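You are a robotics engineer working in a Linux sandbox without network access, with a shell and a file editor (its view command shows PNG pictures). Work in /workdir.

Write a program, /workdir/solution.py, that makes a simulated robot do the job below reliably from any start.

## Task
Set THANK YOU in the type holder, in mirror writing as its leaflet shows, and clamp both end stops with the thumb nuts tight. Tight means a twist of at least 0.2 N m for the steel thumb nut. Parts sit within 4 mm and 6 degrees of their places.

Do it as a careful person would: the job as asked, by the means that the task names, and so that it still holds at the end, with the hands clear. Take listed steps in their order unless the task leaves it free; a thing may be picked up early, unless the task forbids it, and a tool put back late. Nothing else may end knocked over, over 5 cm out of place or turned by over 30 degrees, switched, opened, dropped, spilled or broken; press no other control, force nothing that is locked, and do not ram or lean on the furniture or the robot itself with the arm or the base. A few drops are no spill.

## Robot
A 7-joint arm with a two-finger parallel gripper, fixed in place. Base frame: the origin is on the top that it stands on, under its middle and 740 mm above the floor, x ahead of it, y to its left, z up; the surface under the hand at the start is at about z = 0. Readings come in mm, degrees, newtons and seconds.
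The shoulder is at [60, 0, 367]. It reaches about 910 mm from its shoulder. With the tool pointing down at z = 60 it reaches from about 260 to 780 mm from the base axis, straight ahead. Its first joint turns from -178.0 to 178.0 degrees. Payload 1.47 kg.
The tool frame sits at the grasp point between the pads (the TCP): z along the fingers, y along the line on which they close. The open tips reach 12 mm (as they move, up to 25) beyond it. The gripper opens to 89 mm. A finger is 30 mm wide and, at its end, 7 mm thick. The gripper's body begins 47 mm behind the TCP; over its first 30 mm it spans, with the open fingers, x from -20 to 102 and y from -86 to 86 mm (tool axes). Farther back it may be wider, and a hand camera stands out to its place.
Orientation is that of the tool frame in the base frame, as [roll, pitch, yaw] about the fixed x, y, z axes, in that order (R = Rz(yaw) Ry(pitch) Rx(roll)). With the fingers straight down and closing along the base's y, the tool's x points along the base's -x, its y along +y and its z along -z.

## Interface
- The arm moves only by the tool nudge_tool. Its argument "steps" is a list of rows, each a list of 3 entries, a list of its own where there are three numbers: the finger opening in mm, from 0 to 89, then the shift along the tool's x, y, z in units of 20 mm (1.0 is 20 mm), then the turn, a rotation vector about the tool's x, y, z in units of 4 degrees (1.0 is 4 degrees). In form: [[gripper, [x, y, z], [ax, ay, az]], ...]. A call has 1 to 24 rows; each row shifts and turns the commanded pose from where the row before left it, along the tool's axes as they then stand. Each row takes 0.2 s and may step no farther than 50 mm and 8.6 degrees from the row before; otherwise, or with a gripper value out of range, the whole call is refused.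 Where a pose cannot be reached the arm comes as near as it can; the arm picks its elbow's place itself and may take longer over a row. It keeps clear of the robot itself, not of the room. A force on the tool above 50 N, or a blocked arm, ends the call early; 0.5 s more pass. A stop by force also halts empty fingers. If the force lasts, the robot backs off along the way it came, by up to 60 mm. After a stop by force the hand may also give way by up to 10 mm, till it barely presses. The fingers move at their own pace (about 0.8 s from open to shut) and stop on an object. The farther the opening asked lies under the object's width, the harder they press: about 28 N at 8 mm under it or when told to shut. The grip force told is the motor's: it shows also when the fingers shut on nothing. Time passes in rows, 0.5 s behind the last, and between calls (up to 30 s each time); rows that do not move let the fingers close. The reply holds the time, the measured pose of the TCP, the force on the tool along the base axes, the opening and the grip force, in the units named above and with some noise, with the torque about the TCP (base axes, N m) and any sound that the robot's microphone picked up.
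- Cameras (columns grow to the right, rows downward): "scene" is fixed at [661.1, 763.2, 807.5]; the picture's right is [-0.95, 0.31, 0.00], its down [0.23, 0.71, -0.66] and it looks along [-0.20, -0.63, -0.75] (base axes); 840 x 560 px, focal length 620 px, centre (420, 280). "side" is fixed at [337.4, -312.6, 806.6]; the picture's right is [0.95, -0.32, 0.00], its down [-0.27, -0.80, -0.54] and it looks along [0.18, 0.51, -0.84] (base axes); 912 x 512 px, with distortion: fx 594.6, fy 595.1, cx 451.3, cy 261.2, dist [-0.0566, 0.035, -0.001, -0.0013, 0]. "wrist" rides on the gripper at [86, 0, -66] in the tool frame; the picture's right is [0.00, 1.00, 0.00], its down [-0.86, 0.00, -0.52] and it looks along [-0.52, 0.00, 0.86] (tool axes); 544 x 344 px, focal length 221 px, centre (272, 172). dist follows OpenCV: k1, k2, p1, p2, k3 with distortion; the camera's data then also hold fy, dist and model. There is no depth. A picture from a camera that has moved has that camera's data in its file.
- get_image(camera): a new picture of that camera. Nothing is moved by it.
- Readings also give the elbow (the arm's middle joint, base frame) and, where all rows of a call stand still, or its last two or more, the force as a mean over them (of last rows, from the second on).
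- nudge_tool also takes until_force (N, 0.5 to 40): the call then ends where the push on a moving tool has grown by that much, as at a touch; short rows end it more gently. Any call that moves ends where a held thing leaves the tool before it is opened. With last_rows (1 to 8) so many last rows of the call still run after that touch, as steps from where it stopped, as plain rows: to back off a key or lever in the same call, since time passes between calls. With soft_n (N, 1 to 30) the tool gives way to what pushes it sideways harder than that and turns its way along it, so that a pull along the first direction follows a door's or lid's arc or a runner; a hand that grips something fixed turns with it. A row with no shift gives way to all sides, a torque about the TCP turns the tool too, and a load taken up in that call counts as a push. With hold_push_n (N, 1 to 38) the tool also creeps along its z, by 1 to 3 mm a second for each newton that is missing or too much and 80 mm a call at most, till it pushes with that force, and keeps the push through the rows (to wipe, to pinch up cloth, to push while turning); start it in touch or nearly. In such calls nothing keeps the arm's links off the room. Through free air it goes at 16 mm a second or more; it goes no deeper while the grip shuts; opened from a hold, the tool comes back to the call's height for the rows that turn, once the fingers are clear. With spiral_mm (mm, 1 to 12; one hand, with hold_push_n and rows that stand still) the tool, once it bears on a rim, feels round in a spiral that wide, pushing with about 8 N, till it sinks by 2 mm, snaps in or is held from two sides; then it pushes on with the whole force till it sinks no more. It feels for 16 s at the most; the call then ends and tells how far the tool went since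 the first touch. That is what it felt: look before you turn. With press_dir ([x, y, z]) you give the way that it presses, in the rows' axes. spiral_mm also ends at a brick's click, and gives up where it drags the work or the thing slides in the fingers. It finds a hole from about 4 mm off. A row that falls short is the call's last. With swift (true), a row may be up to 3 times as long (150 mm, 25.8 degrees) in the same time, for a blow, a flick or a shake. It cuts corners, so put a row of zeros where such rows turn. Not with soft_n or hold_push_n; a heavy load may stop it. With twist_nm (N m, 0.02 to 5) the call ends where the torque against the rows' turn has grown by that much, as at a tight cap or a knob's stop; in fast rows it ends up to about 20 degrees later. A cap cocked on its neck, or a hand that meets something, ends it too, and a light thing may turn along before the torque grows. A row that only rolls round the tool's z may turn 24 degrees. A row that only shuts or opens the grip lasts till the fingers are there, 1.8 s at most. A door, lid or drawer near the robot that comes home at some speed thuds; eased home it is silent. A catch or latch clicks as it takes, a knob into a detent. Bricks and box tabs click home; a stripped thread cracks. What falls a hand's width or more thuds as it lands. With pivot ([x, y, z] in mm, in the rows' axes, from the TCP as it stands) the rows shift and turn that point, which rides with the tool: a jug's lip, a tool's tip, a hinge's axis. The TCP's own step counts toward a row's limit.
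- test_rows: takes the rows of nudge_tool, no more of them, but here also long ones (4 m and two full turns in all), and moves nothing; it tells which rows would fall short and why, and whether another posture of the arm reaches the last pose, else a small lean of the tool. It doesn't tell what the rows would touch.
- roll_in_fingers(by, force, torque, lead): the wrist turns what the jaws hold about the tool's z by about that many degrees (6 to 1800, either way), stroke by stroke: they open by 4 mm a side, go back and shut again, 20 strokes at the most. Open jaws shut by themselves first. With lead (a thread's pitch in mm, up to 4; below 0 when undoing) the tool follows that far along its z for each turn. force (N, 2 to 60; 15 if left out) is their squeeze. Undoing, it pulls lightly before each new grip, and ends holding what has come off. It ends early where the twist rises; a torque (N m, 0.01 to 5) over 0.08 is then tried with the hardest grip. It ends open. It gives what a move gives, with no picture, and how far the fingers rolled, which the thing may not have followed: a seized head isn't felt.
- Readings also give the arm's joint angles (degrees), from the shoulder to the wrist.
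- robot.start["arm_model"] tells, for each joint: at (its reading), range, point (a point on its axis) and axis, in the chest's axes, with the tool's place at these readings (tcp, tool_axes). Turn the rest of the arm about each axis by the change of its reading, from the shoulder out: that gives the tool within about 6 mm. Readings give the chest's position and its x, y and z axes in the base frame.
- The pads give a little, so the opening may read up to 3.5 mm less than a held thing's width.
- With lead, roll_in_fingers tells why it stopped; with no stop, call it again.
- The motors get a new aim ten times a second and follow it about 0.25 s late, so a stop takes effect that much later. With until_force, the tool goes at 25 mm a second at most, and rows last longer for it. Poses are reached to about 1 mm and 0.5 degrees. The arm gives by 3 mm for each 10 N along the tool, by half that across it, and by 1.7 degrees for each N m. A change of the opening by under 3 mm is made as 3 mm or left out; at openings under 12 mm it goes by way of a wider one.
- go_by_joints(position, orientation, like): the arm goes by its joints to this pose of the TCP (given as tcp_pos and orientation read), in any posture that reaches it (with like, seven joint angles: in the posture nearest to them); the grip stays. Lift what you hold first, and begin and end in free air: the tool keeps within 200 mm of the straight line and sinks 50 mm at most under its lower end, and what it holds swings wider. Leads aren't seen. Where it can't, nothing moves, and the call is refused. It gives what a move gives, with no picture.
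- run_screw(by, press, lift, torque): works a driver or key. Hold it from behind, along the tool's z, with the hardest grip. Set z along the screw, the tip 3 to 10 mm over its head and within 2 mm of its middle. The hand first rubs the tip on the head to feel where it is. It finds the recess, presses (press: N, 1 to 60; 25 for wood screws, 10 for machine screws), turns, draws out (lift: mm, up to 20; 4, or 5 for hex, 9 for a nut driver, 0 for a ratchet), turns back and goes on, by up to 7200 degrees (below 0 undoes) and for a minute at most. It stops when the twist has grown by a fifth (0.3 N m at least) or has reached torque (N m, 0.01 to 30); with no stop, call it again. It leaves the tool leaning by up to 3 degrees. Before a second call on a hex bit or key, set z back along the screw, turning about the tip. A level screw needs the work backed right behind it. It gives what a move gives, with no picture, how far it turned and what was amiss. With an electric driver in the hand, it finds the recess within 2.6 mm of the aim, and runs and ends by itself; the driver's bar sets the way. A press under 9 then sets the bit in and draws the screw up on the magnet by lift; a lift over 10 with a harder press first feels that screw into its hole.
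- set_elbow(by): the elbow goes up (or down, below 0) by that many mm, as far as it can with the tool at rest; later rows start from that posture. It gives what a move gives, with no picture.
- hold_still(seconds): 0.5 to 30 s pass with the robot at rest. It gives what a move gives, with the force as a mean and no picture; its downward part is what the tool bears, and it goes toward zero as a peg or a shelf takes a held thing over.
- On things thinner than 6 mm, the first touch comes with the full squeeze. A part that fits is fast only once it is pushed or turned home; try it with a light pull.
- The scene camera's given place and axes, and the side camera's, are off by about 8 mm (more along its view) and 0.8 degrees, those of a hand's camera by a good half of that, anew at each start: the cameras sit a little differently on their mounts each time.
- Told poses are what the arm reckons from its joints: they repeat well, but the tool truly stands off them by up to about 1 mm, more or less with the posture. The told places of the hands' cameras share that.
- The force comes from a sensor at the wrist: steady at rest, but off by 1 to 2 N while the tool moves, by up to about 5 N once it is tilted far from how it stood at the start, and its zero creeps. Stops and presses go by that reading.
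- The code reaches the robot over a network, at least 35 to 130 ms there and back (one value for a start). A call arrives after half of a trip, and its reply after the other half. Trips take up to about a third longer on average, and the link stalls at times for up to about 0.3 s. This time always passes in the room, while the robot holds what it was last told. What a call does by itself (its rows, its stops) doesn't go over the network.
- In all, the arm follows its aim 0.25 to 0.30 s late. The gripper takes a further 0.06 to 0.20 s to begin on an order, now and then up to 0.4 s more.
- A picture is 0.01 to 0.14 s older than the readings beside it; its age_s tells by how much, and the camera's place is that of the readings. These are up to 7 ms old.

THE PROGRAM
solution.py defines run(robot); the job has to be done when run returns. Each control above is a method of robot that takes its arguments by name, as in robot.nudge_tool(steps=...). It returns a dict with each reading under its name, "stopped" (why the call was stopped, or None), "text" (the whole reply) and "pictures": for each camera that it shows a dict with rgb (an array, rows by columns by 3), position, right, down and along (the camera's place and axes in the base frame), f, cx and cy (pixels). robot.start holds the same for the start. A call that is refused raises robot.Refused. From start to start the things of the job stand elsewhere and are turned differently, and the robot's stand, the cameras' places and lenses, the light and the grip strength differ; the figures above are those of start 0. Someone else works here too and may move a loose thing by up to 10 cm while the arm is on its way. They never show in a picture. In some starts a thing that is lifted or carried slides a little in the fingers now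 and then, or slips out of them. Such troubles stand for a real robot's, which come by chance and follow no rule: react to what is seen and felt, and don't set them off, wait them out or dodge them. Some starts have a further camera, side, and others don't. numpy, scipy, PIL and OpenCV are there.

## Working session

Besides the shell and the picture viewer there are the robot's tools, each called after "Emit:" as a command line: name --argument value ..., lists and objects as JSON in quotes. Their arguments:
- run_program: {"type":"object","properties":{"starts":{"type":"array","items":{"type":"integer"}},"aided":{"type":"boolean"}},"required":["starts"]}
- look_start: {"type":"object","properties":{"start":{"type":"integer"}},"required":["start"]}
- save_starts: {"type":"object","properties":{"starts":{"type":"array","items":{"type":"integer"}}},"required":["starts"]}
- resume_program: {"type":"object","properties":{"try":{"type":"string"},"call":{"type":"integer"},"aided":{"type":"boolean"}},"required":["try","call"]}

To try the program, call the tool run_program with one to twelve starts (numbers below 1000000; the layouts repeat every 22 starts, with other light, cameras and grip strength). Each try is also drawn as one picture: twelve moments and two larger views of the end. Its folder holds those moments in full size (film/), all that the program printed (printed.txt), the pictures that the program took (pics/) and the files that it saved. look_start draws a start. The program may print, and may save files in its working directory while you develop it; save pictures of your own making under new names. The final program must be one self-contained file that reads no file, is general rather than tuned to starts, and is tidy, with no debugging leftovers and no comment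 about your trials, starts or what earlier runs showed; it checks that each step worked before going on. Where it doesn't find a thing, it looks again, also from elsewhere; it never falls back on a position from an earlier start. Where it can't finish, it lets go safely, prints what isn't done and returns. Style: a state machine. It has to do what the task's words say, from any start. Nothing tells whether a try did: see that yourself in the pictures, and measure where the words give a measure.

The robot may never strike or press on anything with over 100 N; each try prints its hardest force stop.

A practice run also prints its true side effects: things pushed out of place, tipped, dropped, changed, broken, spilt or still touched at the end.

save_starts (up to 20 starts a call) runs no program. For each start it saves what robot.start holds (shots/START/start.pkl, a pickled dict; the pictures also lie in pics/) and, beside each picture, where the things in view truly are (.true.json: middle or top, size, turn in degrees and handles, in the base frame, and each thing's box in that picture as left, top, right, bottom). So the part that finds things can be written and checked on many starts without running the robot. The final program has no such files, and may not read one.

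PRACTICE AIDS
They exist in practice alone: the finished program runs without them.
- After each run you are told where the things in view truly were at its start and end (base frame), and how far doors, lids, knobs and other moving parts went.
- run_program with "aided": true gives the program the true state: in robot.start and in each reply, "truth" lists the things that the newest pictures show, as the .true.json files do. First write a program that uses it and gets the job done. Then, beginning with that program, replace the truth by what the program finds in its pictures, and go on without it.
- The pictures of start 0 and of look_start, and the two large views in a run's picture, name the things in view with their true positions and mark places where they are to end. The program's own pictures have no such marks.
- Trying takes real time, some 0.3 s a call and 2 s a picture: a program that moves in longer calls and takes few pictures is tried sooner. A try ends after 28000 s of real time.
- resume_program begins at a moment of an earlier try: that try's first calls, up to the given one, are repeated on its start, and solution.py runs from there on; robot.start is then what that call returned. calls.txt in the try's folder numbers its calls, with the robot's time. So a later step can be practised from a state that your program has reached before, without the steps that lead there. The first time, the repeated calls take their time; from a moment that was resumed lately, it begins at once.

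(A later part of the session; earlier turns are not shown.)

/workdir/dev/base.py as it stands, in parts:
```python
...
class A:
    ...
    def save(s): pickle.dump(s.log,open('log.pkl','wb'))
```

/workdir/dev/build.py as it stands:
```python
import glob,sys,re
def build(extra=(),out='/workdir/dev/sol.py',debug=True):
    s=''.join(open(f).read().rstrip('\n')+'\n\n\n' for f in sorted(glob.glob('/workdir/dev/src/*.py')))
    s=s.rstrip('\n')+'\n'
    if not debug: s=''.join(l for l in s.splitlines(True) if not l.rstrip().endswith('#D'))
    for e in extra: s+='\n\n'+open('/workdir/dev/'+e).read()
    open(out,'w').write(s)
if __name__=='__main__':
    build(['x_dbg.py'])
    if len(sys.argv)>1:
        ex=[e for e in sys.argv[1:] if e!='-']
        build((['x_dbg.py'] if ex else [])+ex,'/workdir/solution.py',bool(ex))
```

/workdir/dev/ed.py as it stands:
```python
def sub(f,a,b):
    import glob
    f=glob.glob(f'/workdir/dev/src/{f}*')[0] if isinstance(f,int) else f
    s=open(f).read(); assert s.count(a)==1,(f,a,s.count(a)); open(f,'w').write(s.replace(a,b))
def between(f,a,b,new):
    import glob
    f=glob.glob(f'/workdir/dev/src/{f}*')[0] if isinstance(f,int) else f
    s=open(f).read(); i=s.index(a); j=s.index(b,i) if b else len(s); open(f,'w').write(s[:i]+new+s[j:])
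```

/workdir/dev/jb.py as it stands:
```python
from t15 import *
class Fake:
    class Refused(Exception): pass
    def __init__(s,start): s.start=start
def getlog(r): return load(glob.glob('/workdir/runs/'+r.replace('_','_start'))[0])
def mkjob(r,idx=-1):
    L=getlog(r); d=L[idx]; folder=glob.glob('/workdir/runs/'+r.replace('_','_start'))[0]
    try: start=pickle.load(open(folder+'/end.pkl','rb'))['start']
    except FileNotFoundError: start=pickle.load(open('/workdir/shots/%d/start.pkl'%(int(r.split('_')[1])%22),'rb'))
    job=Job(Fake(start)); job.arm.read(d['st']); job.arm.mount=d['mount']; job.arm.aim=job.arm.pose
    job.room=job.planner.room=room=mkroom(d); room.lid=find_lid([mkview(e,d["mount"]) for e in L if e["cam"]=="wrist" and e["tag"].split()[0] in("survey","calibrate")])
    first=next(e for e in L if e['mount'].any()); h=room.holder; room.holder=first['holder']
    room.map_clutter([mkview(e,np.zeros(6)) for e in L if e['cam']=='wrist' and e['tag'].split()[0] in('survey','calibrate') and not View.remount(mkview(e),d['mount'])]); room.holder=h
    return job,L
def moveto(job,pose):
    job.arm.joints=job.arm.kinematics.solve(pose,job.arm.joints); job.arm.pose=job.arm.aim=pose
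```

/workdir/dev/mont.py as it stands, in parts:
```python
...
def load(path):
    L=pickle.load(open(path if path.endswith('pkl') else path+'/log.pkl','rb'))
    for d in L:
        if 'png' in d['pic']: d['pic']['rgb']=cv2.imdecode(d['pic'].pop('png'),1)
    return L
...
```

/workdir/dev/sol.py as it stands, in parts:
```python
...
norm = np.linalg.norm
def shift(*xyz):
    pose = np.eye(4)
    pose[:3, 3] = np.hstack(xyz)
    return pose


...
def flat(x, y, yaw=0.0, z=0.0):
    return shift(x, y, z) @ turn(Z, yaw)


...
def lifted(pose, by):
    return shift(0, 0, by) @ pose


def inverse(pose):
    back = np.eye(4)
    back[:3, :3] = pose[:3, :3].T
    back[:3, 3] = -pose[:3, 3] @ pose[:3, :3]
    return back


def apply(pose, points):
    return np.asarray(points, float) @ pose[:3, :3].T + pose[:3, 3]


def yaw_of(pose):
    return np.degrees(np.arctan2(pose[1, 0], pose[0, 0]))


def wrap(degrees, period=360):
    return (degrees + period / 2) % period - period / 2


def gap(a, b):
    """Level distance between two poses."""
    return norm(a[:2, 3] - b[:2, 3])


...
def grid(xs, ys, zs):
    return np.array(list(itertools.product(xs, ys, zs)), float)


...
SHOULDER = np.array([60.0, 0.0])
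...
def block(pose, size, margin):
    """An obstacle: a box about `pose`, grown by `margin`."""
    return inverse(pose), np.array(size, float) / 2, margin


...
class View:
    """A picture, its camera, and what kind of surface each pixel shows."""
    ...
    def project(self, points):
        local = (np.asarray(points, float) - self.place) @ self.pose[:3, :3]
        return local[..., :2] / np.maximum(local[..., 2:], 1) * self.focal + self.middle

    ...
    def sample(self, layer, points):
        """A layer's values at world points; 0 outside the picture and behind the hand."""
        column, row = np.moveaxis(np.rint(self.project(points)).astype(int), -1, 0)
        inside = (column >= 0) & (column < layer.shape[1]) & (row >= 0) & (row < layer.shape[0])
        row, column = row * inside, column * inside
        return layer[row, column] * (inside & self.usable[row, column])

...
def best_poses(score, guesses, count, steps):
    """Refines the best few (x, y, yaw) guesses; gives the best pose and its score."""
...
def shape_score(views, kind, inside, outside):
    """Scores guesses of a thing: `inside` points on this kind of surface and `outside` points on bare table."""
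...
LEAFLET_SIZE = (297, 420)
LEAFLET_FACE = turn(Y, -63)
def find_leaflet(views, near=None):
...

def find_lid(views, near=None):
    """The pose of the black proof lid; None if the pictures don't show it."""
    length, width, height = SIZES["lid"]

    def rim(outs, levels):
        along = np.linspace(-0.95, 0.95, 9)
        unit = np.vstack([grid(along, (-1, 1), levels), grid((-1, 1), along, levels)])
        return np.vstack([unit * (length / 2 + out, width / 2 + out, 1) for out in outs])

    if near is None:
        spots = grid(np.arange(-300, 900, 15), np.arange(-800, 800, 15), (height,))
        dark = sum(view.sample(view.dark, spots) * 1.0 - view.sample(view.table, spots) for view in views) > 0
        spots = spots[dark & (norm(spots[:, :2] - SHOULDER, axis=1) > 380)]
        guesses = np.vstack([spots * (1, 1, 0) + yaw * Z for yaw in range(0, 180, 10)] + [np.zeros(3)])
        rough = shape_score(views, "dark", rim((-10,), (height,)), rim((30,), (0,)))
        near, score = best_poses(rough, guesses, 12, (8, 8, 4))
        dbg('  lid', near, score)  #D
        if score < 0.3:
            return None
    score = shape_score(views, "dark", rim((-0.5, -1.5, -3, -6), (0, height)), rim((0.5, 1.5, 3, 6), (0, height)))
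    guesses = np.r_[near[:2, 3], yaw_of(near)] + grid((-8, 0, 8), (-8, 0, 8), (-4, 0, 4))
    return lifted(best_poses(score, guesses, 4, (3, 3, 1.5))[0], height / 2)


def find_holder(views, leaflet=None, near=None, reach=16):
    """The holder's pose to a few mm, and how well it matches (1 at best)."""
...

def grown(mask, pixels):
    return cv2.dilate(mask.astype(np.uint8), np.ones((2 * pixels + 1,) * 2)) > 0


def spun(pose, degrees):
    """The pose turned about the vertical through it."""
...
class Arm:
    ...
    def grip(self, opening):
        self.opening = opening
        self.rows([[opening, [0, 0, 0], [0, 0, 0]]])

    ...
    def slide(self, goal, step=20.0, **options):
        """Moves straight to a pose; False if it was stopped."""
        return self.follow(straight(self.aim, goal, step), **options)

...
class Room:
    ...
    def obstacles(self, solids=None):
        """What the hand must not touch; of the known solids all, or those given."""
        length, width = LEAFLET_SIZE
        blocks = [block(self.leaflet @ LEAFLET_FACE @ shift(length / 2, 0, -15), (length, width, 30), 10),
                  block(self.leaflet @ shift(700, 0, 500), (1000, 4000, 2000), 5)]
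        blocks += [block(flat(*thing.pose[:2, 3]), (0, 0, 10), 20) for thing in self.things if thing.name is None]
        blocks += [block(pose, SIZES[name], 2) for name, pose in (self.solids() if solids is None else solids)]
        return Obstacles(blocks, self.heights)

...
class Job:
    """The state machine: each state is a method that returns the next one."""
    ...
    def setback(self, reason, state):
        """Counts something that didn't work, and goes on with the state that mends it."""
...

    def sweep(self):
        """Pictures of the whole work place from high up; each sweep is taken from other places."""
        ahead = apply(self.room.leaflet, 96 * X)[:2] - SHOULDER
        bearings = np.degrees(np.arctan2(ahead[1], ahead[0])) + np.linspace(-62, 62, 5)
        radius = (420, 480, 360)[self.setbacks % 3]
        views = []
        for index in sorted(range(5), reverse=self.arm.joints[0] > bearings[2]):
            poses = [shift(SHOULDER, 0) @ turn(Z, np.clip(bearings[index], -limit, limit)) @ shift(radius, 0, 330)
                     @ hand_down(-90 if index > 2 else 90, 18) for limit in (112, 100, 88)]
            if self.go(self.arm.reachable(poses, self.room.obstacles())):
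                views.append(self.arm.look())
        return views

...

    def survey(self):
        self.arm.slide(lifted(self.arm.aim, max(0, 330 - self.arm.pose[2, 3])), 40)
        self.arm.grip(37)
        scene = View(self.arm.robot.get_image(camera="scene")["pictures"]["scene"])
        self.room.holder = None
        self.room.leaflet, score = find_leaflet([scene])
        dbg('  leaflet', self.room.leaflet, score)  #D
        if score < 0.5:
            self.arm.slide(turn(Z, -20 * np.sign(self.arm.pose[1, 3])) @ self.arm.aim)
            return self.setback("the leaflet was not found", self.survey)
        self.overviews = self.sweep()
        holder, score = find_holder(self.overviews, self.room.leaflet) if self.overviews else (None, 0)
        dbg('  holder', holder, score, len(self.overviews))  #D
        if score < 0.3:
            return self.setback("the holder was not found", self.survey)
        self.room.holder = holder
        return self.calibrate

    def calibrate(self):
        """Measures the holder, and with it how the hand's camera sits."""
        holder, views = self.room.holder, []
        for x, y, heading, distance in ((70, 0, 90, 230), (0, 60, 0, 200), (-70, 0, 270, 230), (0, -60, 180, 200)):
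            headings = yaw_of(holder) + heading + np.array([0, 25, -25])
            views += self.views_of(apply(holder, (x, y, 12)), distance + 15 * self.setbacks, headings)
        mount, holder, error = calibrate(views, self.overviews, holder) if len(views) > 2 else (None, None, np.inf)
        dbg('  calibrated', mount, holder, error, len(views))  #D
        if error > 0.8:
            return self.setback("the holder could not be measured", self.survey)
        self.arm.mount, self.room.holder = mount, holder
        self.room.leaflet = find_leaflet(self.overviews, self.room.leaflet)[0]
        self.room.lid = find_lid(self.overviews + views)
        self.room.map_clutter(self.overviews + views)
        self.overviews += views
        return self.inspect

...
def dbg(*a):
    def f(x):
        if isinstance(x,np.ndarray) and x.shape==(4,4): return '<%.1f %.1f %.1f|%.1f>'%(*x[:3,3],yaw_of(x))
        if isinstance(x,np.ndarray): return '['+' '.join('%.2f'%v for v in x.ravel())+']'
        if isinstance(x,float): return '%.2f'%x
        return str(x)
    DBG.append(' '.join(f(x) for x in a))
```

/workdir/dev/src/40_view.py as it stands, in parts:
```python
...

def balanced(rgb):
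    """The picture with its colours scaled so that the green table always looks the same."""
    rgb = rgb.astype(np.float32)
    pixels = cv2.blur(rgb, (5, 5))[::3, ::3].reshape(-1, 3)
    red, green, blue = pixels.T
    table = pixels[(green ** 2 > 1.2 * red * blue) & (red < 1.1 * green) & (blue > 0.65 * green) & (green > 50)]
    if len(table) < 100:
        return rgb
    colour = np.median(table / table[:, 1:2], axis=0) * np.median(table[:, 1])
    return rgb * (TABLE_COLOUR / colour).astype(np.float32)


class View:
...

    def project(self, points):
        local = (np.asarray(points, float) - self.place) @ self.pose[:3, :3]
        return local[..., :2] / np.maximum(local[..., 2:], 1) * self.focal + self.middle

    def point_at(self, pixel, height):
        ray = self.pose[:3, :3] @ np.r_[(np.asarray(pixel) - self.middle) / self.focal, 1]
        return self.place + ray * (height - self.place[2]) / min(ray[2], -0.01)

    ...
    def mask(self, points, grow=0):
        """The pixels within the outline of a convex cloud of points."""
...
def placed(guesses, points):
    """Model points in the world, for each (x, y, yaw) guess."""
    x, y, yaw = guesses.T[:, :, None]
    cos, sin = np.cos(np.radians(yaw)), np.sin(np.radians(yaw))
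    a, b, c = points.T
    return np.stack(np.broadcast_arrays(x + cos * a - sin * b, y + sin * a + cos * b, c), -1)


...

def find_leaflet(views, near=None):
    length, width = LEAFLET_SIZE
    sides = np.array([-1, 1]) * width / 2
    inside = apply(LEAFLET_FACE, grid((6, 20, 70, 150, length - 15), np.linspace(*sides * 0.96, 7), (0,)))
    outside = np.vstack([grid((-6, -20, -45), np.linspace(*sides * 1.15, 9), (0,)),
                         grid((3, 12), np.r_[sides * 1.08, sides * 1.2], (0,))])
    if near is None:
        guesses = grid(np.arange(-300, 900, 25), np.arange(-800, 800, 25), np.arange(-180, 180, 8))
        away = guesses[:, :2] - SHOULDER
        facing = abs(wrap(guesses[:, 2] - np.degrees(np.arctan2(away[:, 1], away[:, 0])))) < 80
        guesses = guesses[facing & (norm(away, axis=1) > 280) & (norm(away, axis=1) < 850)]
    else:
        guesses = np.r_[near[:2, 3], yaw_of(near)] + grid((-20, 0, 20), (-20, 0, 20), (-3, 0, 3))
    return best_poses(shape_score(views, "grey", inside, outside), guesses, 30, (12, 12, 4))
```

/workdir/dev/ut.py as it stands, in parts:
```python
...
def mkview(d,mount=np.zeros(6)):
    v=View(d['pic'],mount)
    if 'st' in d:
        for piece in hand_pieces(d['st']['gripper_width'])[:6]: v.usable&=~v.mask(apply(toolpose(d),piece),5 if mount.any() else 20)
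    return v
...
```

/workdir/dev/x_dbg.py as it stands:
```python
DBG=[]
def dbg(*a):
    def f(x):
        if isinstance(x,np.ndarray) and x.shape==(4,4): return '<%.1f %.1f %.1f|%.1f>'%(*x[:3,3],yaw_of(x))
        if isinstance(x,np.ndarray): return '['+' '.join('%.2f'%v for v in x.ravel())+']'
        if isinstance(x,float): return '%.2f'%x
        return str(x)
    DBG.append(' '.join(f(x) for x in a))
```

```bash
cd /workdir/dev; python3 build.py; cat > t82.py <<'E'
from sol import *
import glob,pickle,sys
from multiprocessing import Pool
def one(k):
    s=pickle.load(open('/workdir/shots/%d/start.pkl'%k,'rb'))
    sc=View(s['pictures']['scene']); w=View(s['pictures']['wrist'])
    p,a=find_leaflet([sc]); q,b=find_leaflet([w])
    rgb=s['pictures']['wrist']['rgb'].astype(np.float32)
    m=cv2.erode(w.table.astype(np.uint8),np.ones((9,9)))>0
    t=rgb[m]; c=np.median(t,0)
    noise=(rgb-cv2.GaussianBlur(rgb,(0,0),2))[m].std()
    g=rgb[...,1]; e1=cv2.GaussianBlur(g,(0,0),0.5); e2=cv2.GaussianBlur(g,(0,0),2.0)
    gm=lambda e:np.hypot(cv2.Sobel(e,5,1,0),cv2.Sobel(e,5,0,1))
    sharp=np.percentile(gm(e1),99.7)/np.percentile(gm(e2),99.7)
    return k,k%22,a,b,gap(p,q),abs(wrap(yaw_of(p)-yaw_of(q))),c[0]/c[1],c[2]/c[1],c[1],noise,sharp,s['pictures']['wrist']['f'],p[0,3],p[1,3],yaw_of(p)
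if __name__=='__main__':
    ks=sorted(int(f.split('/')[-1]) for f in glob.glob('/workdir/shots/*'))
    A=np.array(Pool(8).map(one,ks)); np.save('t82.npy',A)
    np.set_printoptions(precision=2,suppress=True,linewidth=170)
    names='k lay scene wrist gap dyaw R B G noise sharp f'.split()
    for i in range(2,12):
        o=np.argsort(A[:,i]); print(names[i],'med %.2f'%np.median(A[:,i]),'low',[(int(A[j,0]),round(A[j,i],2)) for j in o[:4]],'high',[(int(A[j,0]),round(A[j,i],2)) for j in o[-4:]])
    print('spread per layout',np.array([np.ptp(A[A[:,1]==l][:,12:],axis=0) for l in range(22)]).max(0))
E
nproc; timeout 550 python3 t82.py | sed 's/np.float64//g'
```

```text
2
scene med 0.97 low [(256, (0.65)), (209, (0.67)), (203, (0.69)), (4005, (0.72))] high [(3001, (1.0)), (297, (1.0)), (295, (1.0)), (6003, (1.0))]
wrist med 0.58 low [(220, (0.25)), (11, (0.26)), (1, (0.27)), (1000, (0.27))] high [(298, (0.94)), (274, (0.94)), (211, (0.97)), (234, (0.97))]
gap med 25.83 low [(217, (0.0)), (6, (1.0)), (229, (1.0)), (201, (2.0))] high [(247, (634.81)), (11, (661.89)), (290, (670.37)), (0, (712.19))]
dyaw med 1.00 low [(1, (0.0)), (4, (0.0)), (195, (0.0)), (20, (0.0))] high [(3001, (178.48)), (204, (179.48)), (290, (179.48)), (224, (179.52))]
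R med 0.84 low [(229, (0.75)), (12, (0.76)), (19, (0.76)), (277, (0.77))] high [(253, (0.92)), (204, (0.92)), (225, (0.92)), (268, (0.92))]
B med 0.86 low [(257, (0.77)), (201, (0.79)), (275, (0.8)), (253, (0.8))] high [(255, (0.93)), (6003, (0.94)), (207, (0.94)), (286, (0.96))]
G med 143.50 low [(261, (92.0)), (14, (106.0)), (4005, (110.0)), (270, (113.0))] high [(258, (179.0)), (222, (181.0)), (281, (183.0)), (232, (185.0))]
noise med 1.51 low [(254, (0.85)), (243, (0.88)), (293, (0.89)), (275, (0.9))] high [(240, (2.53)), (298, (2.63)), (209, (2.75)), (258, (2.93))]
sharp med 2.31 low [(242, (1.68)), (238, (1.73)), (247, (1.74)), (5002, (1.74))] high [(211, (3.0)), (234, (3.06)), (231, (3.08)), (291, (3.43))]
f med 221.10 low [(0, (221.1)), (1, (221.1)), (2, (221.1)), (3, (221.1))] high [(4005, (221.1)), (5002, (221.1)), (6003, (221.1)), (7007, (221.1))]
spread per layout [281.   547.   183.52]
```

```bash
cd /workdir/dev; python3 - <<'E'
import numpy as np
np.set_printoptions(precision=2,suppress=True,linewidth=170)
A=np.load('t82.npy')
for l in range(22):
    B=A[A[:,1]==l]
    if np.ptp(B[:,12:14],axis=0).max()>45 or B[:,2].min()<0.8: print(l); print(B[:,[0,2,3,4,12,13,14]])
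print(np.sort(A[:,2])[:20])
o=np.argsort(-A[:,3]); print([(round(a,2),int(b)) for a,b in A[o][:,3:5].tolist() if b>40][:12])
E
```

```text
0
[[  0.     1.     0.45 712.19 619.   -62.   -42.  ]
 [ 22.     1.     0.86  14.56 643.   -43.56 -41.52]
 [220.     1.     0.25 291.11 647.   -37.   -42.  ]
 [242.     1.     0.62  15.89 638.44 -48.56 -42.52]
 [264.     1.     0.91  36.07 618.   -12.   -43.  ]
 [286.     0.94   0.83  18.36 618.   -32.   -44.  ]]
1
[[   1.      0.94    0.27   10.3   475.    325.      1.  ]
 [ 221.      1.      0.69   14.19  476.44  328.56    2.  ]
 [ 243.      1.      0.94    7.07  456.    334.      1.  ]
 [ 265.      1.      0.86   18.    463.    349.      2.  ]
 [ 287.      1.      0.4    66.85  444.    356.      2.  ]
 [4005.      0.72    0.62    4.24  466.    335.      0.  ]]
2
[[  2.     0.97   0.67   5.2  470.44 441.56   2.48]
 [200.     1.     0.89  40.82 437.   419.     2.  ]
 [222.     1.     0.47  26.26 461.56 454.56   2.  ]
 [244.     0.97   0.67   9.85 460.   440.     3.  ]
 [266.     1.     0.67  10.63 462.   424.     2.  ]
 [288.     0.97   0.56  65.33 497.   426.     1.  ]]
3
[[  3.     1.     0.77  24.21 428.   318.    -1.  ]
 [201.     1.     0.65   2.   406.   341.     0.  ]
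 [223.     1.     0.69  26.17 419.   313.    -2.  ]
 [245.     1.     0.31  90.55 400.   338.    -2.  ]
 [267.     1.     0.84  25.5  381.   343.    -2.  ]
 [289.     0.89   0.58  81.14 428.   316.    -1.  ]]
4
[[   4.      1.      0.41  130.54  256.   -444.    -90.  ]
 [ 202.      0.97    0.29  175.41  238.   -450.    -88.  ]
 [ 224.      0.97    0.45  622.89  225.   -425.    -90.  ]
 [ 246.      1.      0.58  615.83  257.   -450.    -88.  ]
 [ 268.      1.      0.45  354.64  251.   -450.    -89.  ]
 [ 290.      1.      0.29  670.37  279.56 -448.56  -89.52]]
5
[[  5.     0.97   0.56  92.8  544.   -44.   -48.  ]
 [203.     0.69   0.29 418.19 281.   487.   135.  ]
 [225.     0.97   0.48  17.7  540.   -20.   -48.  ]
 [247.     0.97   0.53 634.81 543.   -60.   -48.52]
 [269.     1.     0.46 631.24 562.   -38.   -48.48]
 [291.     0.97   0.81  13.6  556.   -50.   -48.  ]]
7
[[  7.     0.89   0.56  15.68 460.   225.    -4.  ]
 [205.     0.97   0.39  20.9  463.   228.    -3.  ]
 [227.     0.94   0.69  16.56 475.   229.56  -3.52]
 [249.     0.86   0.69  18.25 472.   213.    -3.  ]
 [271.     0.79   0.66  36.06 437.   235.    -6.  ]
 [293.     1.     0.36  16.   456.   210.    -4.  ]]
9
[[   9.      1.      0.69   32.29  451.44  287.      0.48]
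 [ 207.      1.      0.62   45.61  431.    263.      2.  ]
 [ 229.      1.      0.31    1.    487.    275.      2.  ]
 [ 251.      1.      0.91   37.    438.    287.     -1.  ]
 [ 273.      0.89    0.53   20.    491.    266.      3.  ]
 [ 295.      1.      0.36   82.39  496.    262.      1.  ]
 [3001.      1.      0.39  630.33  469.    275.      2.  ]]
10
[[  10.      0.94    0.77    8.49  475.    269.      2.  ]
 [ 208.      0.84    0.35   29.46  454.56  300.      2.  ]
 [ 230.      1.      0.47   69.35  462.    288.      1.  ]
 [ 252.      0.97    0.71   24.08  487.    303.      3.  ]
 [ 274.      0.89    0.94   58.83  419.    250.      3.  ]
 [ 296.      0.89    0.66   24.    475.    263.      2.48]
 [1000.      0.94    0.27    9.22  463.    300.      4.  ]]
11
[[  11.      0.97    0.26  661.89  569.     -3.    -47.  ]
 [ 209.      0.67    0.6    96.4   520.56  -88.56  -44.  ]
 [ 231.      0.97    0.89   27.2   563.    -56.    -45.  ]
 [ 253.      0.97    0.38  559.09  559.    -10.    -46.  ]
 [ 275.      0.97    0.48   95.62  553.    -47.    -44.  ]
 [ 297.      1.      0.51  624.94  563.    -50.    -44.  ]
 [1001.      0.94    0.89    3.38  563.    -38.56  -46.  ]
 [2013.      0.97    0.41   75.64  556.    -25.    -46.  ]
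 [7007.      0.81    0.41  120.42  545.    -83.    -44.  ]]
12
[[ 12.     1.     0.31  14.32 469.   356.     4.  ]
 [210.     1.     0.74  42.2  440.   385.     5.  ]
 [232.     1.     0.91  17.09 450.   375.     3.  ]
 [254.     0.74   0.42  26.95 466.56 379.56   4.  ]
 [276.     1.     0.61  25.06 475.   362.     4.  ]
 [298.     0.97   0.94  21.91 451.44 385.56   1.52]]
13
[[ 13.     1.     0.94  45.61 469.   325.    -3.  ]
 [211.     1.     0.97  12.73 463.   300.    -3.  ]
 [233.     1.     0.74  14.76 488.   281.    -2.  ]
 [255.     1.     0.66  18.97 457.   293.    -3.  ]
 [277.     1.     0.5   15.81 487.   275.    -2.  ]]
14
[[ 14.     1.     0.71  13.23 475.   314.44  -0.48]
 [212.     0.84   0.34  20.84 443.   298.     2.  ]
 [234.     1.     0.97  14.32 475.   325.     0.  ]
 [256.     0.65   0.58  26.93 463.   284.     1.52]
 [278.     1.     0.46  29.48 460.44 276.56   0.  ]]
17
[[ 17.     1.     0.57   5.46 428.   405.     2.  ]
 [215.     1.     0.66  42.79 431.   388.     2.  ]
 [237.     1.     0.34 138.92 438.   412.     2.  ]
 [259.     0.97   0.86  12.37 425.   437.     0.  ]
 [281.     0.97   0.45  82.44 419.44 426.44  -0.48]]
18
[[ 18.     0.94   0.35  43.08 438.   325.     0.  ]
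 [216.     0.94   0.77  25.   413.   305.     0.  ]
 [238.     0.91   0.71  50.45 419.   366.     0.  ]
 [260.     0.92   0.74  23.35 438.   344.     0.  ]
 [282.     0.89   0.69   8.6  419.   326.     0.  ]]
[0.65 0.67 0.69 0.72 0.74 0.79 0.81 0.81 0.84 0.84 0.86 0.86 0.86 0.89 0.89 0.89 0.89 0.89 0.89 0.89]
[(0.94, 45), (0.94, 58), (0.89, 40), (0.74, 42), (0.73, 40), (0.71, 50), (0.66, 42), (0.62, 45), (0.6, 96), (0.58, 81), (0.58, 615), (0.56, 92)]
```

```bash
cd /workdir/dev; cat > t83.py <<'E'
from sol import *
import pickle,sys
T=[]
for k in map(int,sys.argv[1:]):
    s=pickle.load(open('/workdir/shots/%d/start.pkl'%k,'rb')); v=View(s['pictures']['scene']); p,a=find_leaflet([v])
    im=s['pictures']['scene']['rgb'].copy(); m=np.dstack([v.grey*200+v.brass*255,v.grey*200+v.table*160+v.brass*180,v.grey*200]).astype(np.uint8)
    c=v.project(apply(p@LEAFLET_FACE,[(0,-210,0),(0,210,0),(297,210,0),(297,-210,0)])).astype(np.int32)
    cv2.polylines(m,[c],True,(255,0,0),3); cv2.putText(im,str(k),(10,40),0,1.3,(255,0,0),3)
    T.append(cv2.resize(np.hstack([im,m]),None,fx=.45,fy=.45,interpolation=cv2.INTER_AREA))
cv2.imwrite('a.png',np.vstack([np.hstack(T[i:i+2]) for i in range(0,len(T),2)])[...,::-1])
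E
python3 t83.py 203 209 256 4005 254 274
```

```text
(no output)
```

View /workdir/dev/a.png

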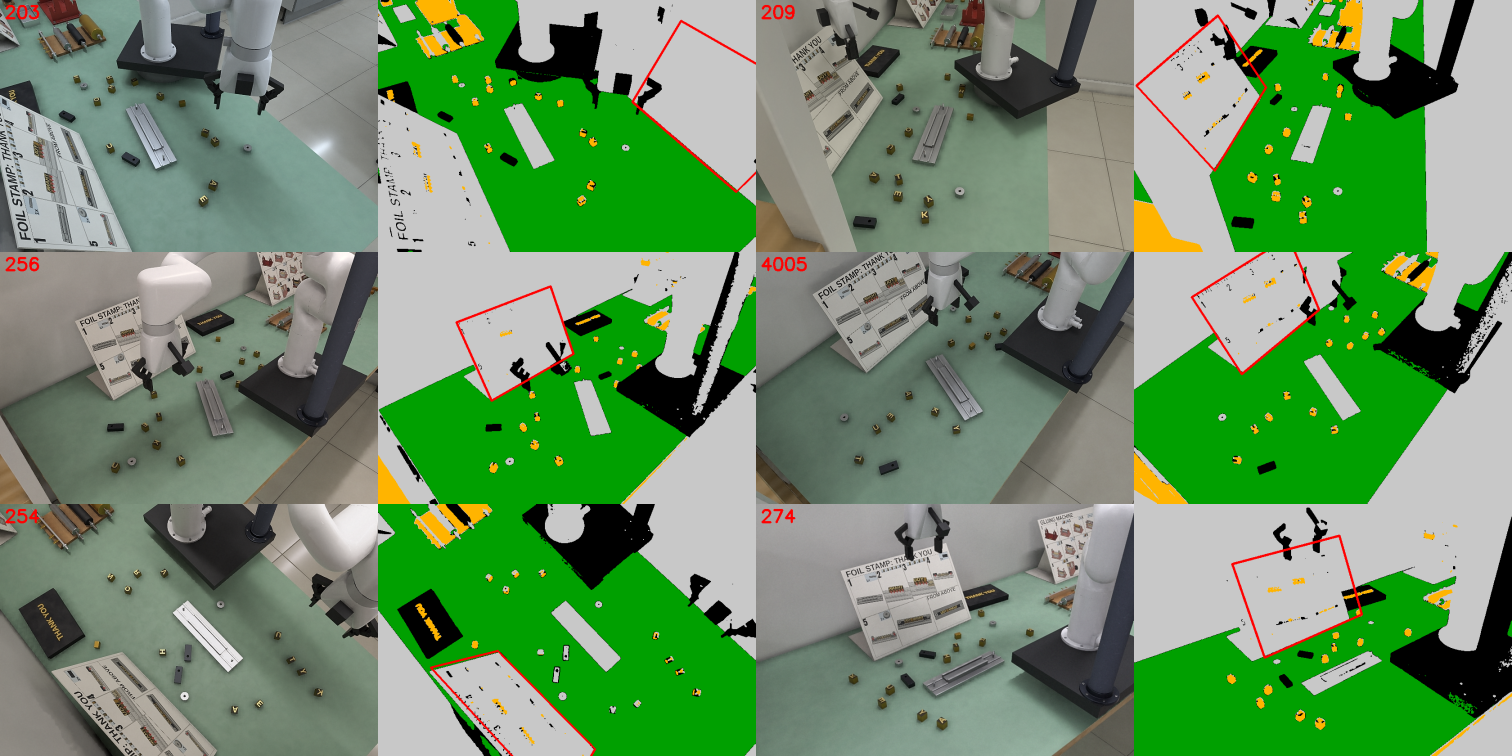

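```bash
cd /workdir/dev; cat > t84.py <<'E'
from sol import *
import glob,pickle,sys
from multiprocessing import Pool
A=np.load('t82.npy'); TR={l:np.median(A[A[:,1]==l][:,12:],axis=0) for l in range(22)}
def paper(v,thr=0.04):
    ink=cv2.morphologyEx(cv2.GaussianBlur(v.rgb[...,1],(0,0),1.0),cv2.MORPH_BLACKHAT,np.ones((9,9)))>25
    return v.grey&(cv2.blur(ink.astype(np.float32),(91,91))>thr)
length,width=LEAFLET_SIZE; sides=np.array([-1,1])*width/2
inside=apply(LEAFLET_FACE,grid((6,20,70,150,length-15),np.linspace(*sides*0.96,7),(0,)))
outside=np.vstack([grid((-6,-20,-45),np.linspace(*sides*1.15,9),(0,)),grid((3,12),np.r_[sides*1.08,sides*1.2],(0,))])
face=apply(LEAFLET_FACE,grid(np.linspace(25,length-15,10),np.linspace(*sides*0.9,12),(0,)))
g=grid(np.arange(-300,900,25),np.arange(-800,800,25),np.arange(-180,180,8)); away=g[:,:2]-SHOULDER
g=g[(abs(wrap(g[:,2]-np.degrees(np.arctan2(away[:,1],away[:,0]))))<80)&(norm(away,axis=1)>280)&(norm(away,axis=1)<850)]
def one(k):
    s=pickle.load(open('/workdir/shots/%d/start.pkl'%k,'rb')); v=View(s['pictures']['scene'])
    ink=grown(cv2.morphologyEx(cv2.GaussianBlur(v.rgb[...,1],(0,0),1.0),cv2.MORPH_BLACKHAT,np.ones((9,9)))>25,4)&v.grey
    sc=shape_score([v],'grey',inside,outside); t=TR[k%22]; near=norm(g[:,:2]-t[:2],axis=1)<200
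    out=[k]
    for gg in (g[near],g[~near]):
        p,a=best_poses(sc,gg,10,(12,12,4)); pts=apply(p,face)
        out+=[a,v.sample(ink,pts).sum()/max(1,v.sample(v.usable,pts).sum()),p[0,3],p[1,3]]
    return out
if __name__=='__main__':
    B=np.array(Pool(2).map(one,[int(k) for k in A[:,0]])); np.save('t84.npy',B)
    np.set_printoptions(precision=2,suppress=True,linewidth=170)
    print('true ink',np.sort(B[:,2])[:10],np.median(B[:,2])); print('false score',np.sort(B[:,5])[-10:])
    print(B[np.argsort(-B[:,6])[:12]])
E
timeout 570 python3 t84.py
```

```text
true ink [0.33 0.33 0.33 0.36 0.37 0.37 0.38 0.39 0.4  0.41] 0.5083333333333333
false score [0.69 0.69 0.69 0.69 0.69 0.69 0.69 0.74 0.74 0.74]
[[  17.      0.94    0.53  425.    412.      0.55    0.84  435.   -535.44]
 [  13.      1.      0.42  469.    325.      0.53    0.81  469.   -518.  ]
 [  14.      1.      0.55  475.    314.44    0.59    0.81  494.   -631.  ]
 [ 213.      1.      0.41  606.    -81.      0.61    0.79  -44.   -756.  ]
 [   3.      1.      0.53  428.    318.      0.51    0.77  494.   -594.  ]
 [  15.      0.97    0.42  597.    -91.      0.54    0.77  -62.   -788.44]
 [ 266.      1.      0.45  462.    424.      0.49    0.73  491.   -544.56]
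 [  16.      0.92    0.52  462.    369.      0.52    0.73  487.   -528.  ]
 [ 210.      0.94    0.46  437.    393.      0.57    0.72  466.   -481.  ]
 [ 257.      1.      0.53  587.    -75.      0.52    0.7   -74.   -756.  ]
 [ 297.      1.      0.57  563.    -50.      0.34    0.42  425.   -254.  ]
 [ 236.      0.86    0.54  488.    322.      0.55    0.4   488.    175.44]]
```

```bash
cd /workdir/dev; cat > t85.py <<'E'
from sol import *
import pickle
B=np.load('t84.npy'); A=np.load('t82.npy'); TR={l:np.median(A[A[:,1]==l][:,12:],axis=0) for l in range(22)}
R=[]
for b in B:
    k=int(b[0]); s=pickle.load(open('/workdir/shots/%d/start.pkl'%k,'rb')); p=s['pictures']['scene']
    pos,al=np.array(p['position']),np.array(p['along']); aim=pos-al*pos[2]/al[2]; L=flat(*TR[k%22])
    R.append([k,*apply(inverse(L),aim)[:2],norm(aim[:2]-L[:2,3]),norm(aim[:2]-b[7:9]) if b[6]>0.6 else 999,*apply(inverse(L),s['tcp_pos'])])
R=np.array(R); np.set_printoptions(precision=0,suppress=True,linewidth=170)
print(np.percentile(R,[0,2,50,98,100],axis=0)[:,1:])
np.set_printoptions(precision=2); F=B[B[:,5]>0.55]; print(np.sort(F[:,6]))
E
python3 t85.py
```

```text
[[-333. -211.   35.  739. -558. -316.  241.]
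 [-311. -198.   82.  772. -525. -264.  242.]
 [-189.  -81.  222.  999. -244.   13.  290.]
 [ -66.   79.  331.  999.   31.  226.  350.]
 [ -35.  142.  342.  999.   80.  252.  351.]]
[0.   0.   0.   0.   0.   0.   0.   0.   0.   0.01 0.01 0.01 0.01 0.01 0.02 0.02 0.02 0.02 0.03 0.03 0.03 0.03 0.03 0.03 0.04 0.04 0.04 0.04 0.05 0.06 0.07 0.07 0.08
 0.1  0.1  0.11 0.12 0.13 0.13 0.15 0.17 0.24 0.25 0.26 0.28 0.3  0.3  0.3  0.35 0.36 0.72 0.79 0.81]
```

```bash
cd /workdir/dev; python3 - <<'E'
from ed import *
between(40,"def find_leaflet(","def find_lid(",'''def find_leaflet(views, near, reach):
    """The pose of the printed sheet that stands within reach of a point, and how well it matches (1 at best)."""
    length, width = LEAFLET_SIZE
    sides = np.array([-1, 1]) * width / 2
    inside = apply(LEAFLET_FACE, grid((6, 20, 70, 150, length - 15), np.linspace(*sides * 0.96, 7), (0,)))
    panels = apply(LEAFLET_FACE, grid(np.linspace(25, length - 15, 8), np.linspace(*sides * 0.9, 9), (0,)))
    outside = np.vstack([grid((-6, -20, -45), np.linspace(*sides * 1.15, 9), (0,)),
                         grid((3, 12), np.r_[sides * 1.08, sides * 1.2], (0,))])
    shape, inks = shape_score(views, "grey", inside, outside), [view.ink() for view in views]

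    def score(guesses):
        points = placed(guesses, panels)
        inked = sum(view.sample(ink, points).mean(1) for view, ink in zip(views, inks))
        seen = sum(view.sample(view.usable, points).mean(1) for view in views)
        return shape(guesses) * np.minimum(4 * inked / np.maximum(seen, 0.5), 1)

    steps = np.arange(-reach, reach + 1, 25)
    guesses = grid(near[0] + steps, near[1] + steps, np.arange(-180, 180, 8))
    away = guesses[:, :2] - SHOULDER
    facing = abs(wrap(guesses[:, 2] - np.degrees(np.arctan2(away[:, 1], away[:, 0])))) < 80
    return best_poses(score, guesses[facing & (norm(guesses[:, :2] - near[:2], axis=1) <= reach)], 30, (12, 12, 4))


''')
sub(40,'''    def project(self, points):''','''    def ink(self):
        """The grey pixels that lie next to thin dark lines."""
        lines = cv2.morphologyEx(cv2.GaussianBlur(self.rgb[..., 1], (0, 0), 1.0), cv2.MORPH_BLACKHAT, np.ones((9, 9)))
        return self.grey & grown(lines > 25, 4)

    def project(self, points):''')
sub(50,'''def grown(mask, pixels):
    return cv2.dilate(mask.astype(np.uint8), np.ones((2 * pixels + 1,) * 2)) > 0


''','')
sub(40,'''def balanced(rgb):''','''def grown(mask, pixels):
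    return cv2.dilate(mask.astype(np.uint8), np.ones((2 * pixels + 1,) * 2)) > 0


def balanced(rgb):''')
E
cat ed.py; grep -n "def find_lid" -B4 src/4*.py | head -20; ls src
```

```text
def sub(f,a,b):
    import glob
    f=glob.glob(f'/workdir/dev/src/{f}*')[0] if isinstance(f,int) else f
    s=open(f).read(); assert s.count(a)==1,(f,a,s.count(a)); open(f,'w').write(s.replace(a,b))
def between(f,a,b,new):
    import glob
    f=glob.glob(f'/workdir/dev/src/{f}*')[0] if isinstance(f,int) else f
    s=open(f).read(); i=s.index(a); j=s.index(b,i) if b else len(s); open(f,'w').write(s[:i]+new+s[j:])
src/45_holder.py:1:def find_lid(views, near=None):
10_geometry.py
20_parts.py
30_arm.py
40_view.py
45_holder.py
50_shapes.py
55_fallen.py
60_robot.py
65_room.py
70_plans.py
80_job.pyTraceback (most recent call last):
  File "<stdin>", line 2, in <module>
  File "/workdir/dev/ed.py", line 8, in between
    s=open(f).read(); i=s.index(a); j=s.index(b,i) if b else len(s); open(f,'w').write(s[:i]+new+s[j:])
                                      ~~~~~~~^^^^^
ValueError: substring not found
```

```bash
cd /workdir/dev; python3 - <<'E'
from ed import *
between(40,"def find_leaflet(",None,'''def find_leaflet(views, near, reach):
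    """The pose of the printed sheet that stands within reach of a point, and how well it matches (1 at best)."""
    length, width = LEAFLET_SIZE
    sides = np.array([-1, 1]) * width / 2
    inside = apply(LEAFLET_FACE, grid((6, 20, 70, 150, length - 15), np.linspace(*sides * 0.96, 7), (0,)))
    panels = apply(LEAFLET_FACE, grid(np.linspace(25, length - 15, 8), np.linspace(*sides * 0.9, 9), (0,)))
    outside = np.vstack([grid((-6, -20, -45), np.linspace(*sides * 1.15, 9), (0,)),
                         grid((3, 12), np.r_[sides * 1.08, sides * 1.2], (0,))])
    shape, inks = shape_score(views, "grey", inside, outside), [view.ink() for view in views]

    def score(guesses):
        points = placed(guesses, panels)
        inked = sum(view.sample(ink, points).mean(1) for view, ink in zip(views, inks))
        seen = sum(view.sample(view.usable, points).mean(1) for view in views)
        return shape(guesses) * np.minimum(4 * inked / np.maximum(seen, 0.5), 1)

    steps = np.arange(-reach, reach + 1, 25)
    guesses = grid(near[0] + steps, near[1] + steps, np.arange(-180, 180, 8))
    away = guesses[:, :2] - SHOULDER
    facing = abs(wrap(guesses[:, 2] - np.degrees(np.arctan2(away[:, 1], away[:, 0])))) < 80
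    within = (norm(guesses[:, :2] - near[:2], axis=1) <= reach) & (norm(away, axis=1) > 250)
    return best_poses(score, guesses[facing & within], 30, (12, 12, 4))
''')
sub(40,'''    def project(self, points):''','''    def ink(self):
        """The grey pixels that lie next to thin dark lines."""
        lines = cv2.morphologyEx(cv2.GaussianBlur(self.rgb[..., 1], (0, 0), 1.0), cv2.MORPH_BLACKHAT, np.ones((9, 9)))
        return self.grey & grown(lines > 25, 4)

    def project(self, points):''')
sub(50,'''def grown(mask, pixels):
    return cv2.dilate(mask.astype(np.uint8), np.ones((2 * pixels + 1,) * 2)) > 0


''','')
sub(40,'''def balanced(rgb):''','''def grown(mask, pixels):
    return cv2.dilate(mask.astype(np.uint8), np.ones((2 * pixels + 1,) * 2)) > 0


def balanced(rgb):''')
E
python3 build.py; cat > t86.py <<'E'
from jb import *
import time,os
from multiprocessing import Pool
A=np.load('t82.npy'); TR={l:np.median(A[A[:,1]==l][:,12:],axis=0) for l in range(22)}
def one(k):
    s=pickle.load(open('/workdir/shots/%d/start.pkl'%k,'rb')); v=View(s['pictures']['scene']); t=time.time()
    p,a=find_leaflet([v],v.point_at(v.middle,0),500); return k,a,gap(p,flat(*TR[k%22])),time.time()-t
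def two(f):
    L=load(f); k=int(f.split('start')[1]); v=mkview(L[0],np.zeros(6)) if 0 else None
    p=L[0]['pic']; pos,al=np.array(p['position']),np.array(p['along']); aim=pos-al*pos[2]/al[2]
    W=[d for d in L[:7] if d['cam']=='wrist' and d['tag'].startswith('survey')]
    if not W: return k,1,0,1,0,0
    t=time.time(); q,b=find_leaflet([mkview(d,np.zeros(6)) for d in W],aim,500); t=time.time()-t
    r,c=find_leaflet([mkview(d,L[-1]['mount']) for d in W],W[0]['leaflet'][:3,3],50)
    return k,b,gap(q,L[-1]['leaflet']),c,gap(r,L[-1]['leaflet']),t
if __name__=='__main__':
    np.set_printoptions(precision=2,suppress=True,linewidth=170)
    B=np.array(Pool(2).map(one,[int(k) for k in A[:,0]])); print(B[np.argsort(B[:,1])[:5]]); print(B[np.argsort(-B[:,2])[:5]])
    F=[f for f in sorted(glob.glob('/workdir/runs/06[78]_*')+glob.glob('/workdir/runs/05[3-9]_*')) if os.path.exists(f+'/log.pkl')]
    B=np.array(Pool(2).map(two,F)); print(len(B),sorted(set(B[:,0].astype(int)%22)).__len__())
    for i,s in ((1,1),(2,-1),(3,1),(4,-1)): print(B[np.argsort(s*B[:,i])[:4]])
E
timeout 570 python3 t86.py
```

```text
[[ 203.      0.58   18.16    0.38]
 [ 256.      0.65   14.31    0.42]
 [ 209.      0.67   88.2     0.34]
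 [ 254.      0.72    6.98    0.4 ]
 [4005.      0.72    1.48    0.41]]
[[209.     0.67  88.2    0.34]
 [274.     0.89  49.25   0.39]
 [ 11.     0.97  47.34   0.37]
 [236.     0.86  42.69   0.39]
 [224.     0.97  41.16   0.4 ]]
50 22
[[133.     0.48   9.44   0.71   2.74   1.64]
 [112.     0.52  12.36   0.59  13.44   1.58]
 [192.     0.55  14.66   0.65   3.7    1.54]
 [128.     0.55   1.46   0.7    1.33   1.64]]
[[196.     0.78  17.54   0.74   1.01   1.52]
 [192.     0.55  14.66   0.65   3.7    1.54]
 [197.     0.63  13.39   0.72   4.49   1.47]
 [126.     0.61  13.24   0.63  13.53   1.58]]
[[140.     0.56  10.62   0.59   1.55   1.57]
 [112.     0.52  12.36   0.59  13.44   1.58]
 [134.     0.57   6.6    0.6    0.     1.58]
 [132.     0.61   3.64   0.61   1.15   1.72]]
[[126.     0.61  13.24   0.63  13.53   1.58]
 [149.     0.68   0.84   0.7   13.53   1.68]
 [112.     0.52  12.36   0.59  13.44   1.58]
 [113.     0.83   8.53   0.82  12.44   1.56]]
```

```bash
cd /workdir/dev; python3 - <<'E'
from ed import *
between(80,"    def survey(self):","        holder, score = find_holder(self.overviews",'''    def survey(self):
        """Finds the leaflet, by turns with the scene camera and with the hand's, and the holder in front of it."""
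        self.arm.slide(lifted(self.arm.aim, max(0, 330 - self.arm.pose[2, 3])), 40)
        self.arm.grip(37)
        scene = View(self.arm.robot.get_image(camera="scene")["pictures"]["scene"])
        middle = scene.point_at(scene.middle, 0)
        self.room.leaflet = self.room.holder = None
        views = self.sweep(middle) if self.setbacks % 2 else [scene]
        self.room.leaflet, score = find_leaflet(views, middle, 500) if views else (None, 0)
        dbg('  leaflet', self.room.leaflet, score)  #D
        if score < 0.4:
            return self.setback("the leaflet was not found", self.survey)
        self.overviews = self.sweep()
''')
sub(80,'''    def sweep(self):
        """Pictures of the whole work place from high up; each sweep is taken from other places."""
        ahead = apply(self.room.leaflet, 96 * X)[:2] - SHOULDER
''','''    def sweep(self, middle=None):
        """Pictures from high up of the table to both sides of the leaflet, or of a point; no two sweeps are alike."""
        ahead = (apply(self.room.leaflet, 96 * X) if middle is None else middle)[:2] - SHOULDER
''')
sub(80,"find_leaflet(self.overviews, self.room.leaflet)[0]","find_leaflet(self.overviews, self.room.leaflet[:3, 3], 75)[0]")
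sub(65,'''        blocks = [block(self.leaflet @ LEAFLET_FACE @ shift(length / 2, 0, -15), (length, width, 30), 10),
                  block(self.leaflet @ shift(700, 0, 500), (1000, 4000, 2000), 5)]
''','''        blocks = [] if self.leaflet is None else [
            block(self.leaflet @ LEAFLET_FACE @ shift(length / 2, 0, -15), (length, width, 30), 10),
            block(self.leaflet @ shift(700, 0, 500), (1000, 4000, 2000), 5)]
''')
E
grep -n "find_leaflet" src/*.py
```

```text
src/40_view.py:124:def find_leaflet(views, near, reach):
src/80_job.py:161:        self.room.leaflet, score = find_leaflet(views, middle, 500) if views else (None, 0)
src/80_job.py:184:        self.room.leaflet = find_leaflet(self.overviews, self.room.leaflet[:3, 3], 75)[0]
```

```bash
cd /workdir/dev; python3 - <<'E'
from ed import *
sub(80,"Pictures from high up of the table to both sides of the leaflet, or of a point; no two sweeps are alike.","Pictures from high up, to both sides of a point or of the leaflet; after a setback, from other places.")
E
cat > x_sb.py <<'E'
_ji=Job.__init__
def _j(s,r): _ji(s,r); s.setbacks=1
Job.__init__=_j
E
cd ..; python3 dev/build.py x_tap.py x_sb.py
```

```text
(no output)
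```

Emit:
run_program --starts '[195]' --aided true

```text
start 195: the program ran to its end; ended at 758 s after 510 calls; force stops 0; side effects: none; picture: runs/074_start195/film.png
truly, at the start (base frame, mm): type holder middle [417.0, 78.0, 19.0], turned -135.0 degrees; letter t type middle [540.0, 33.0, 12.0], turned -114.0 degrees; letter h type middle [159.0, -47.0, 12.0], turned 36.0 degrees; letter a type middle [767.0, 268.0, 12.0], turned 110.0 degrees; letter n type middle [242.0, -236.0, 12.0], turned 179.0 degrees; letter k type middle [690.0, 175.0, 12.0], turned 73.0 degrees; brass space middle [315.0, -58.0, 10.0], turned 134.0 degrees; letter y type middle [598.0, 219.0, 12.0], turned 38.0 degrees; letter o type middle [262.0, -16.0, 12.0], turned 170.0 degrees; letter u type middle [486.0, 301.0, 12.0], turned 63.0 degrees; black end stop middle [466.0, 2.0, 8.0], turned -175.0 degrees; black end stop middle [349.0, -127.0, 8.0], turned -171.0 degrees; steel thumb nut middle [337.0, 158.0, 7.0], turned 133.0 degrees; steel thumb nut middle [288.0, -173.0, 7.0], turned -133.0 degrees; letter v type middle [205.0, -78.0, 12.0], turned -135.0 degrees; letter e type middle [626.0, 244.0, 12.0], turned -132.0 degrees
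truly, at the end (base frame, mm): type holder middle [417.0, 78.0, 19.0], turned -135.0 degrees; letter t type middle [466.0, 126.0, 32.0], turned 45.0 degrees; letter h type middle [454.0, 115.0, 32.0], turned 45.0 degrees; letter a type middle [442.0, 103.0, 32.0], turned 45.0 degrees; letter n type middle [429.0, 91.0, 32.0], turned -135.0 degrees; letter k type middle [418.0, 78.0, 32.0], turned 45.0 degrees; brass space middle [406.0, 67.0, 30.0], turned -135.0 degrees; letter y type middle [395.0, 56.0, 32.0], turned 45.0 degrees; letter o type middle [383.0, 43.0, 32.0], turned -135.0 degrees; letter u type middle [370.0, 31.0, 32.0], turned 45.0 degrees; black end stop middle [490.0, 151.0, 19.0], turned 45.0 degrees; black end stop middle [344.0, 5.0, 19.0], turned -135.0 degrees; steel thumb nut middle [498.0, 159.0, 33.0], turned -101.0 degrees; steel thumb nut middle [336.0, -3.0, 33.0], turned -158.0 degrees; letter v type middle [205.0, -78.0, 12.0], turned -135.0 degrees; letter e type middle [626.0, 244.0, 12.0], turned -132.0 degrees
THANK YOU is set and both end stops are clamped.
On the way: the H lies awkwardly (1x).
On the way: the A lies awkwardly (1x).
On the way: the O lies awkwardly (1x).
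```

```bash
cd /workdir; head -16 runs/074_start195/dbg.txt | grep -v pic; python3 dev/build.py x_tap.py
```

```text
survey None <377.9 101.5 244.1|179.9>
  leaflet <621.0 -14.2 0.0|-49.0> 0.69
  holder <414.2 78.8 0.0|45.0> 0.89 5
calibrate None <342.5 388.2 330.3|-36.0>
```

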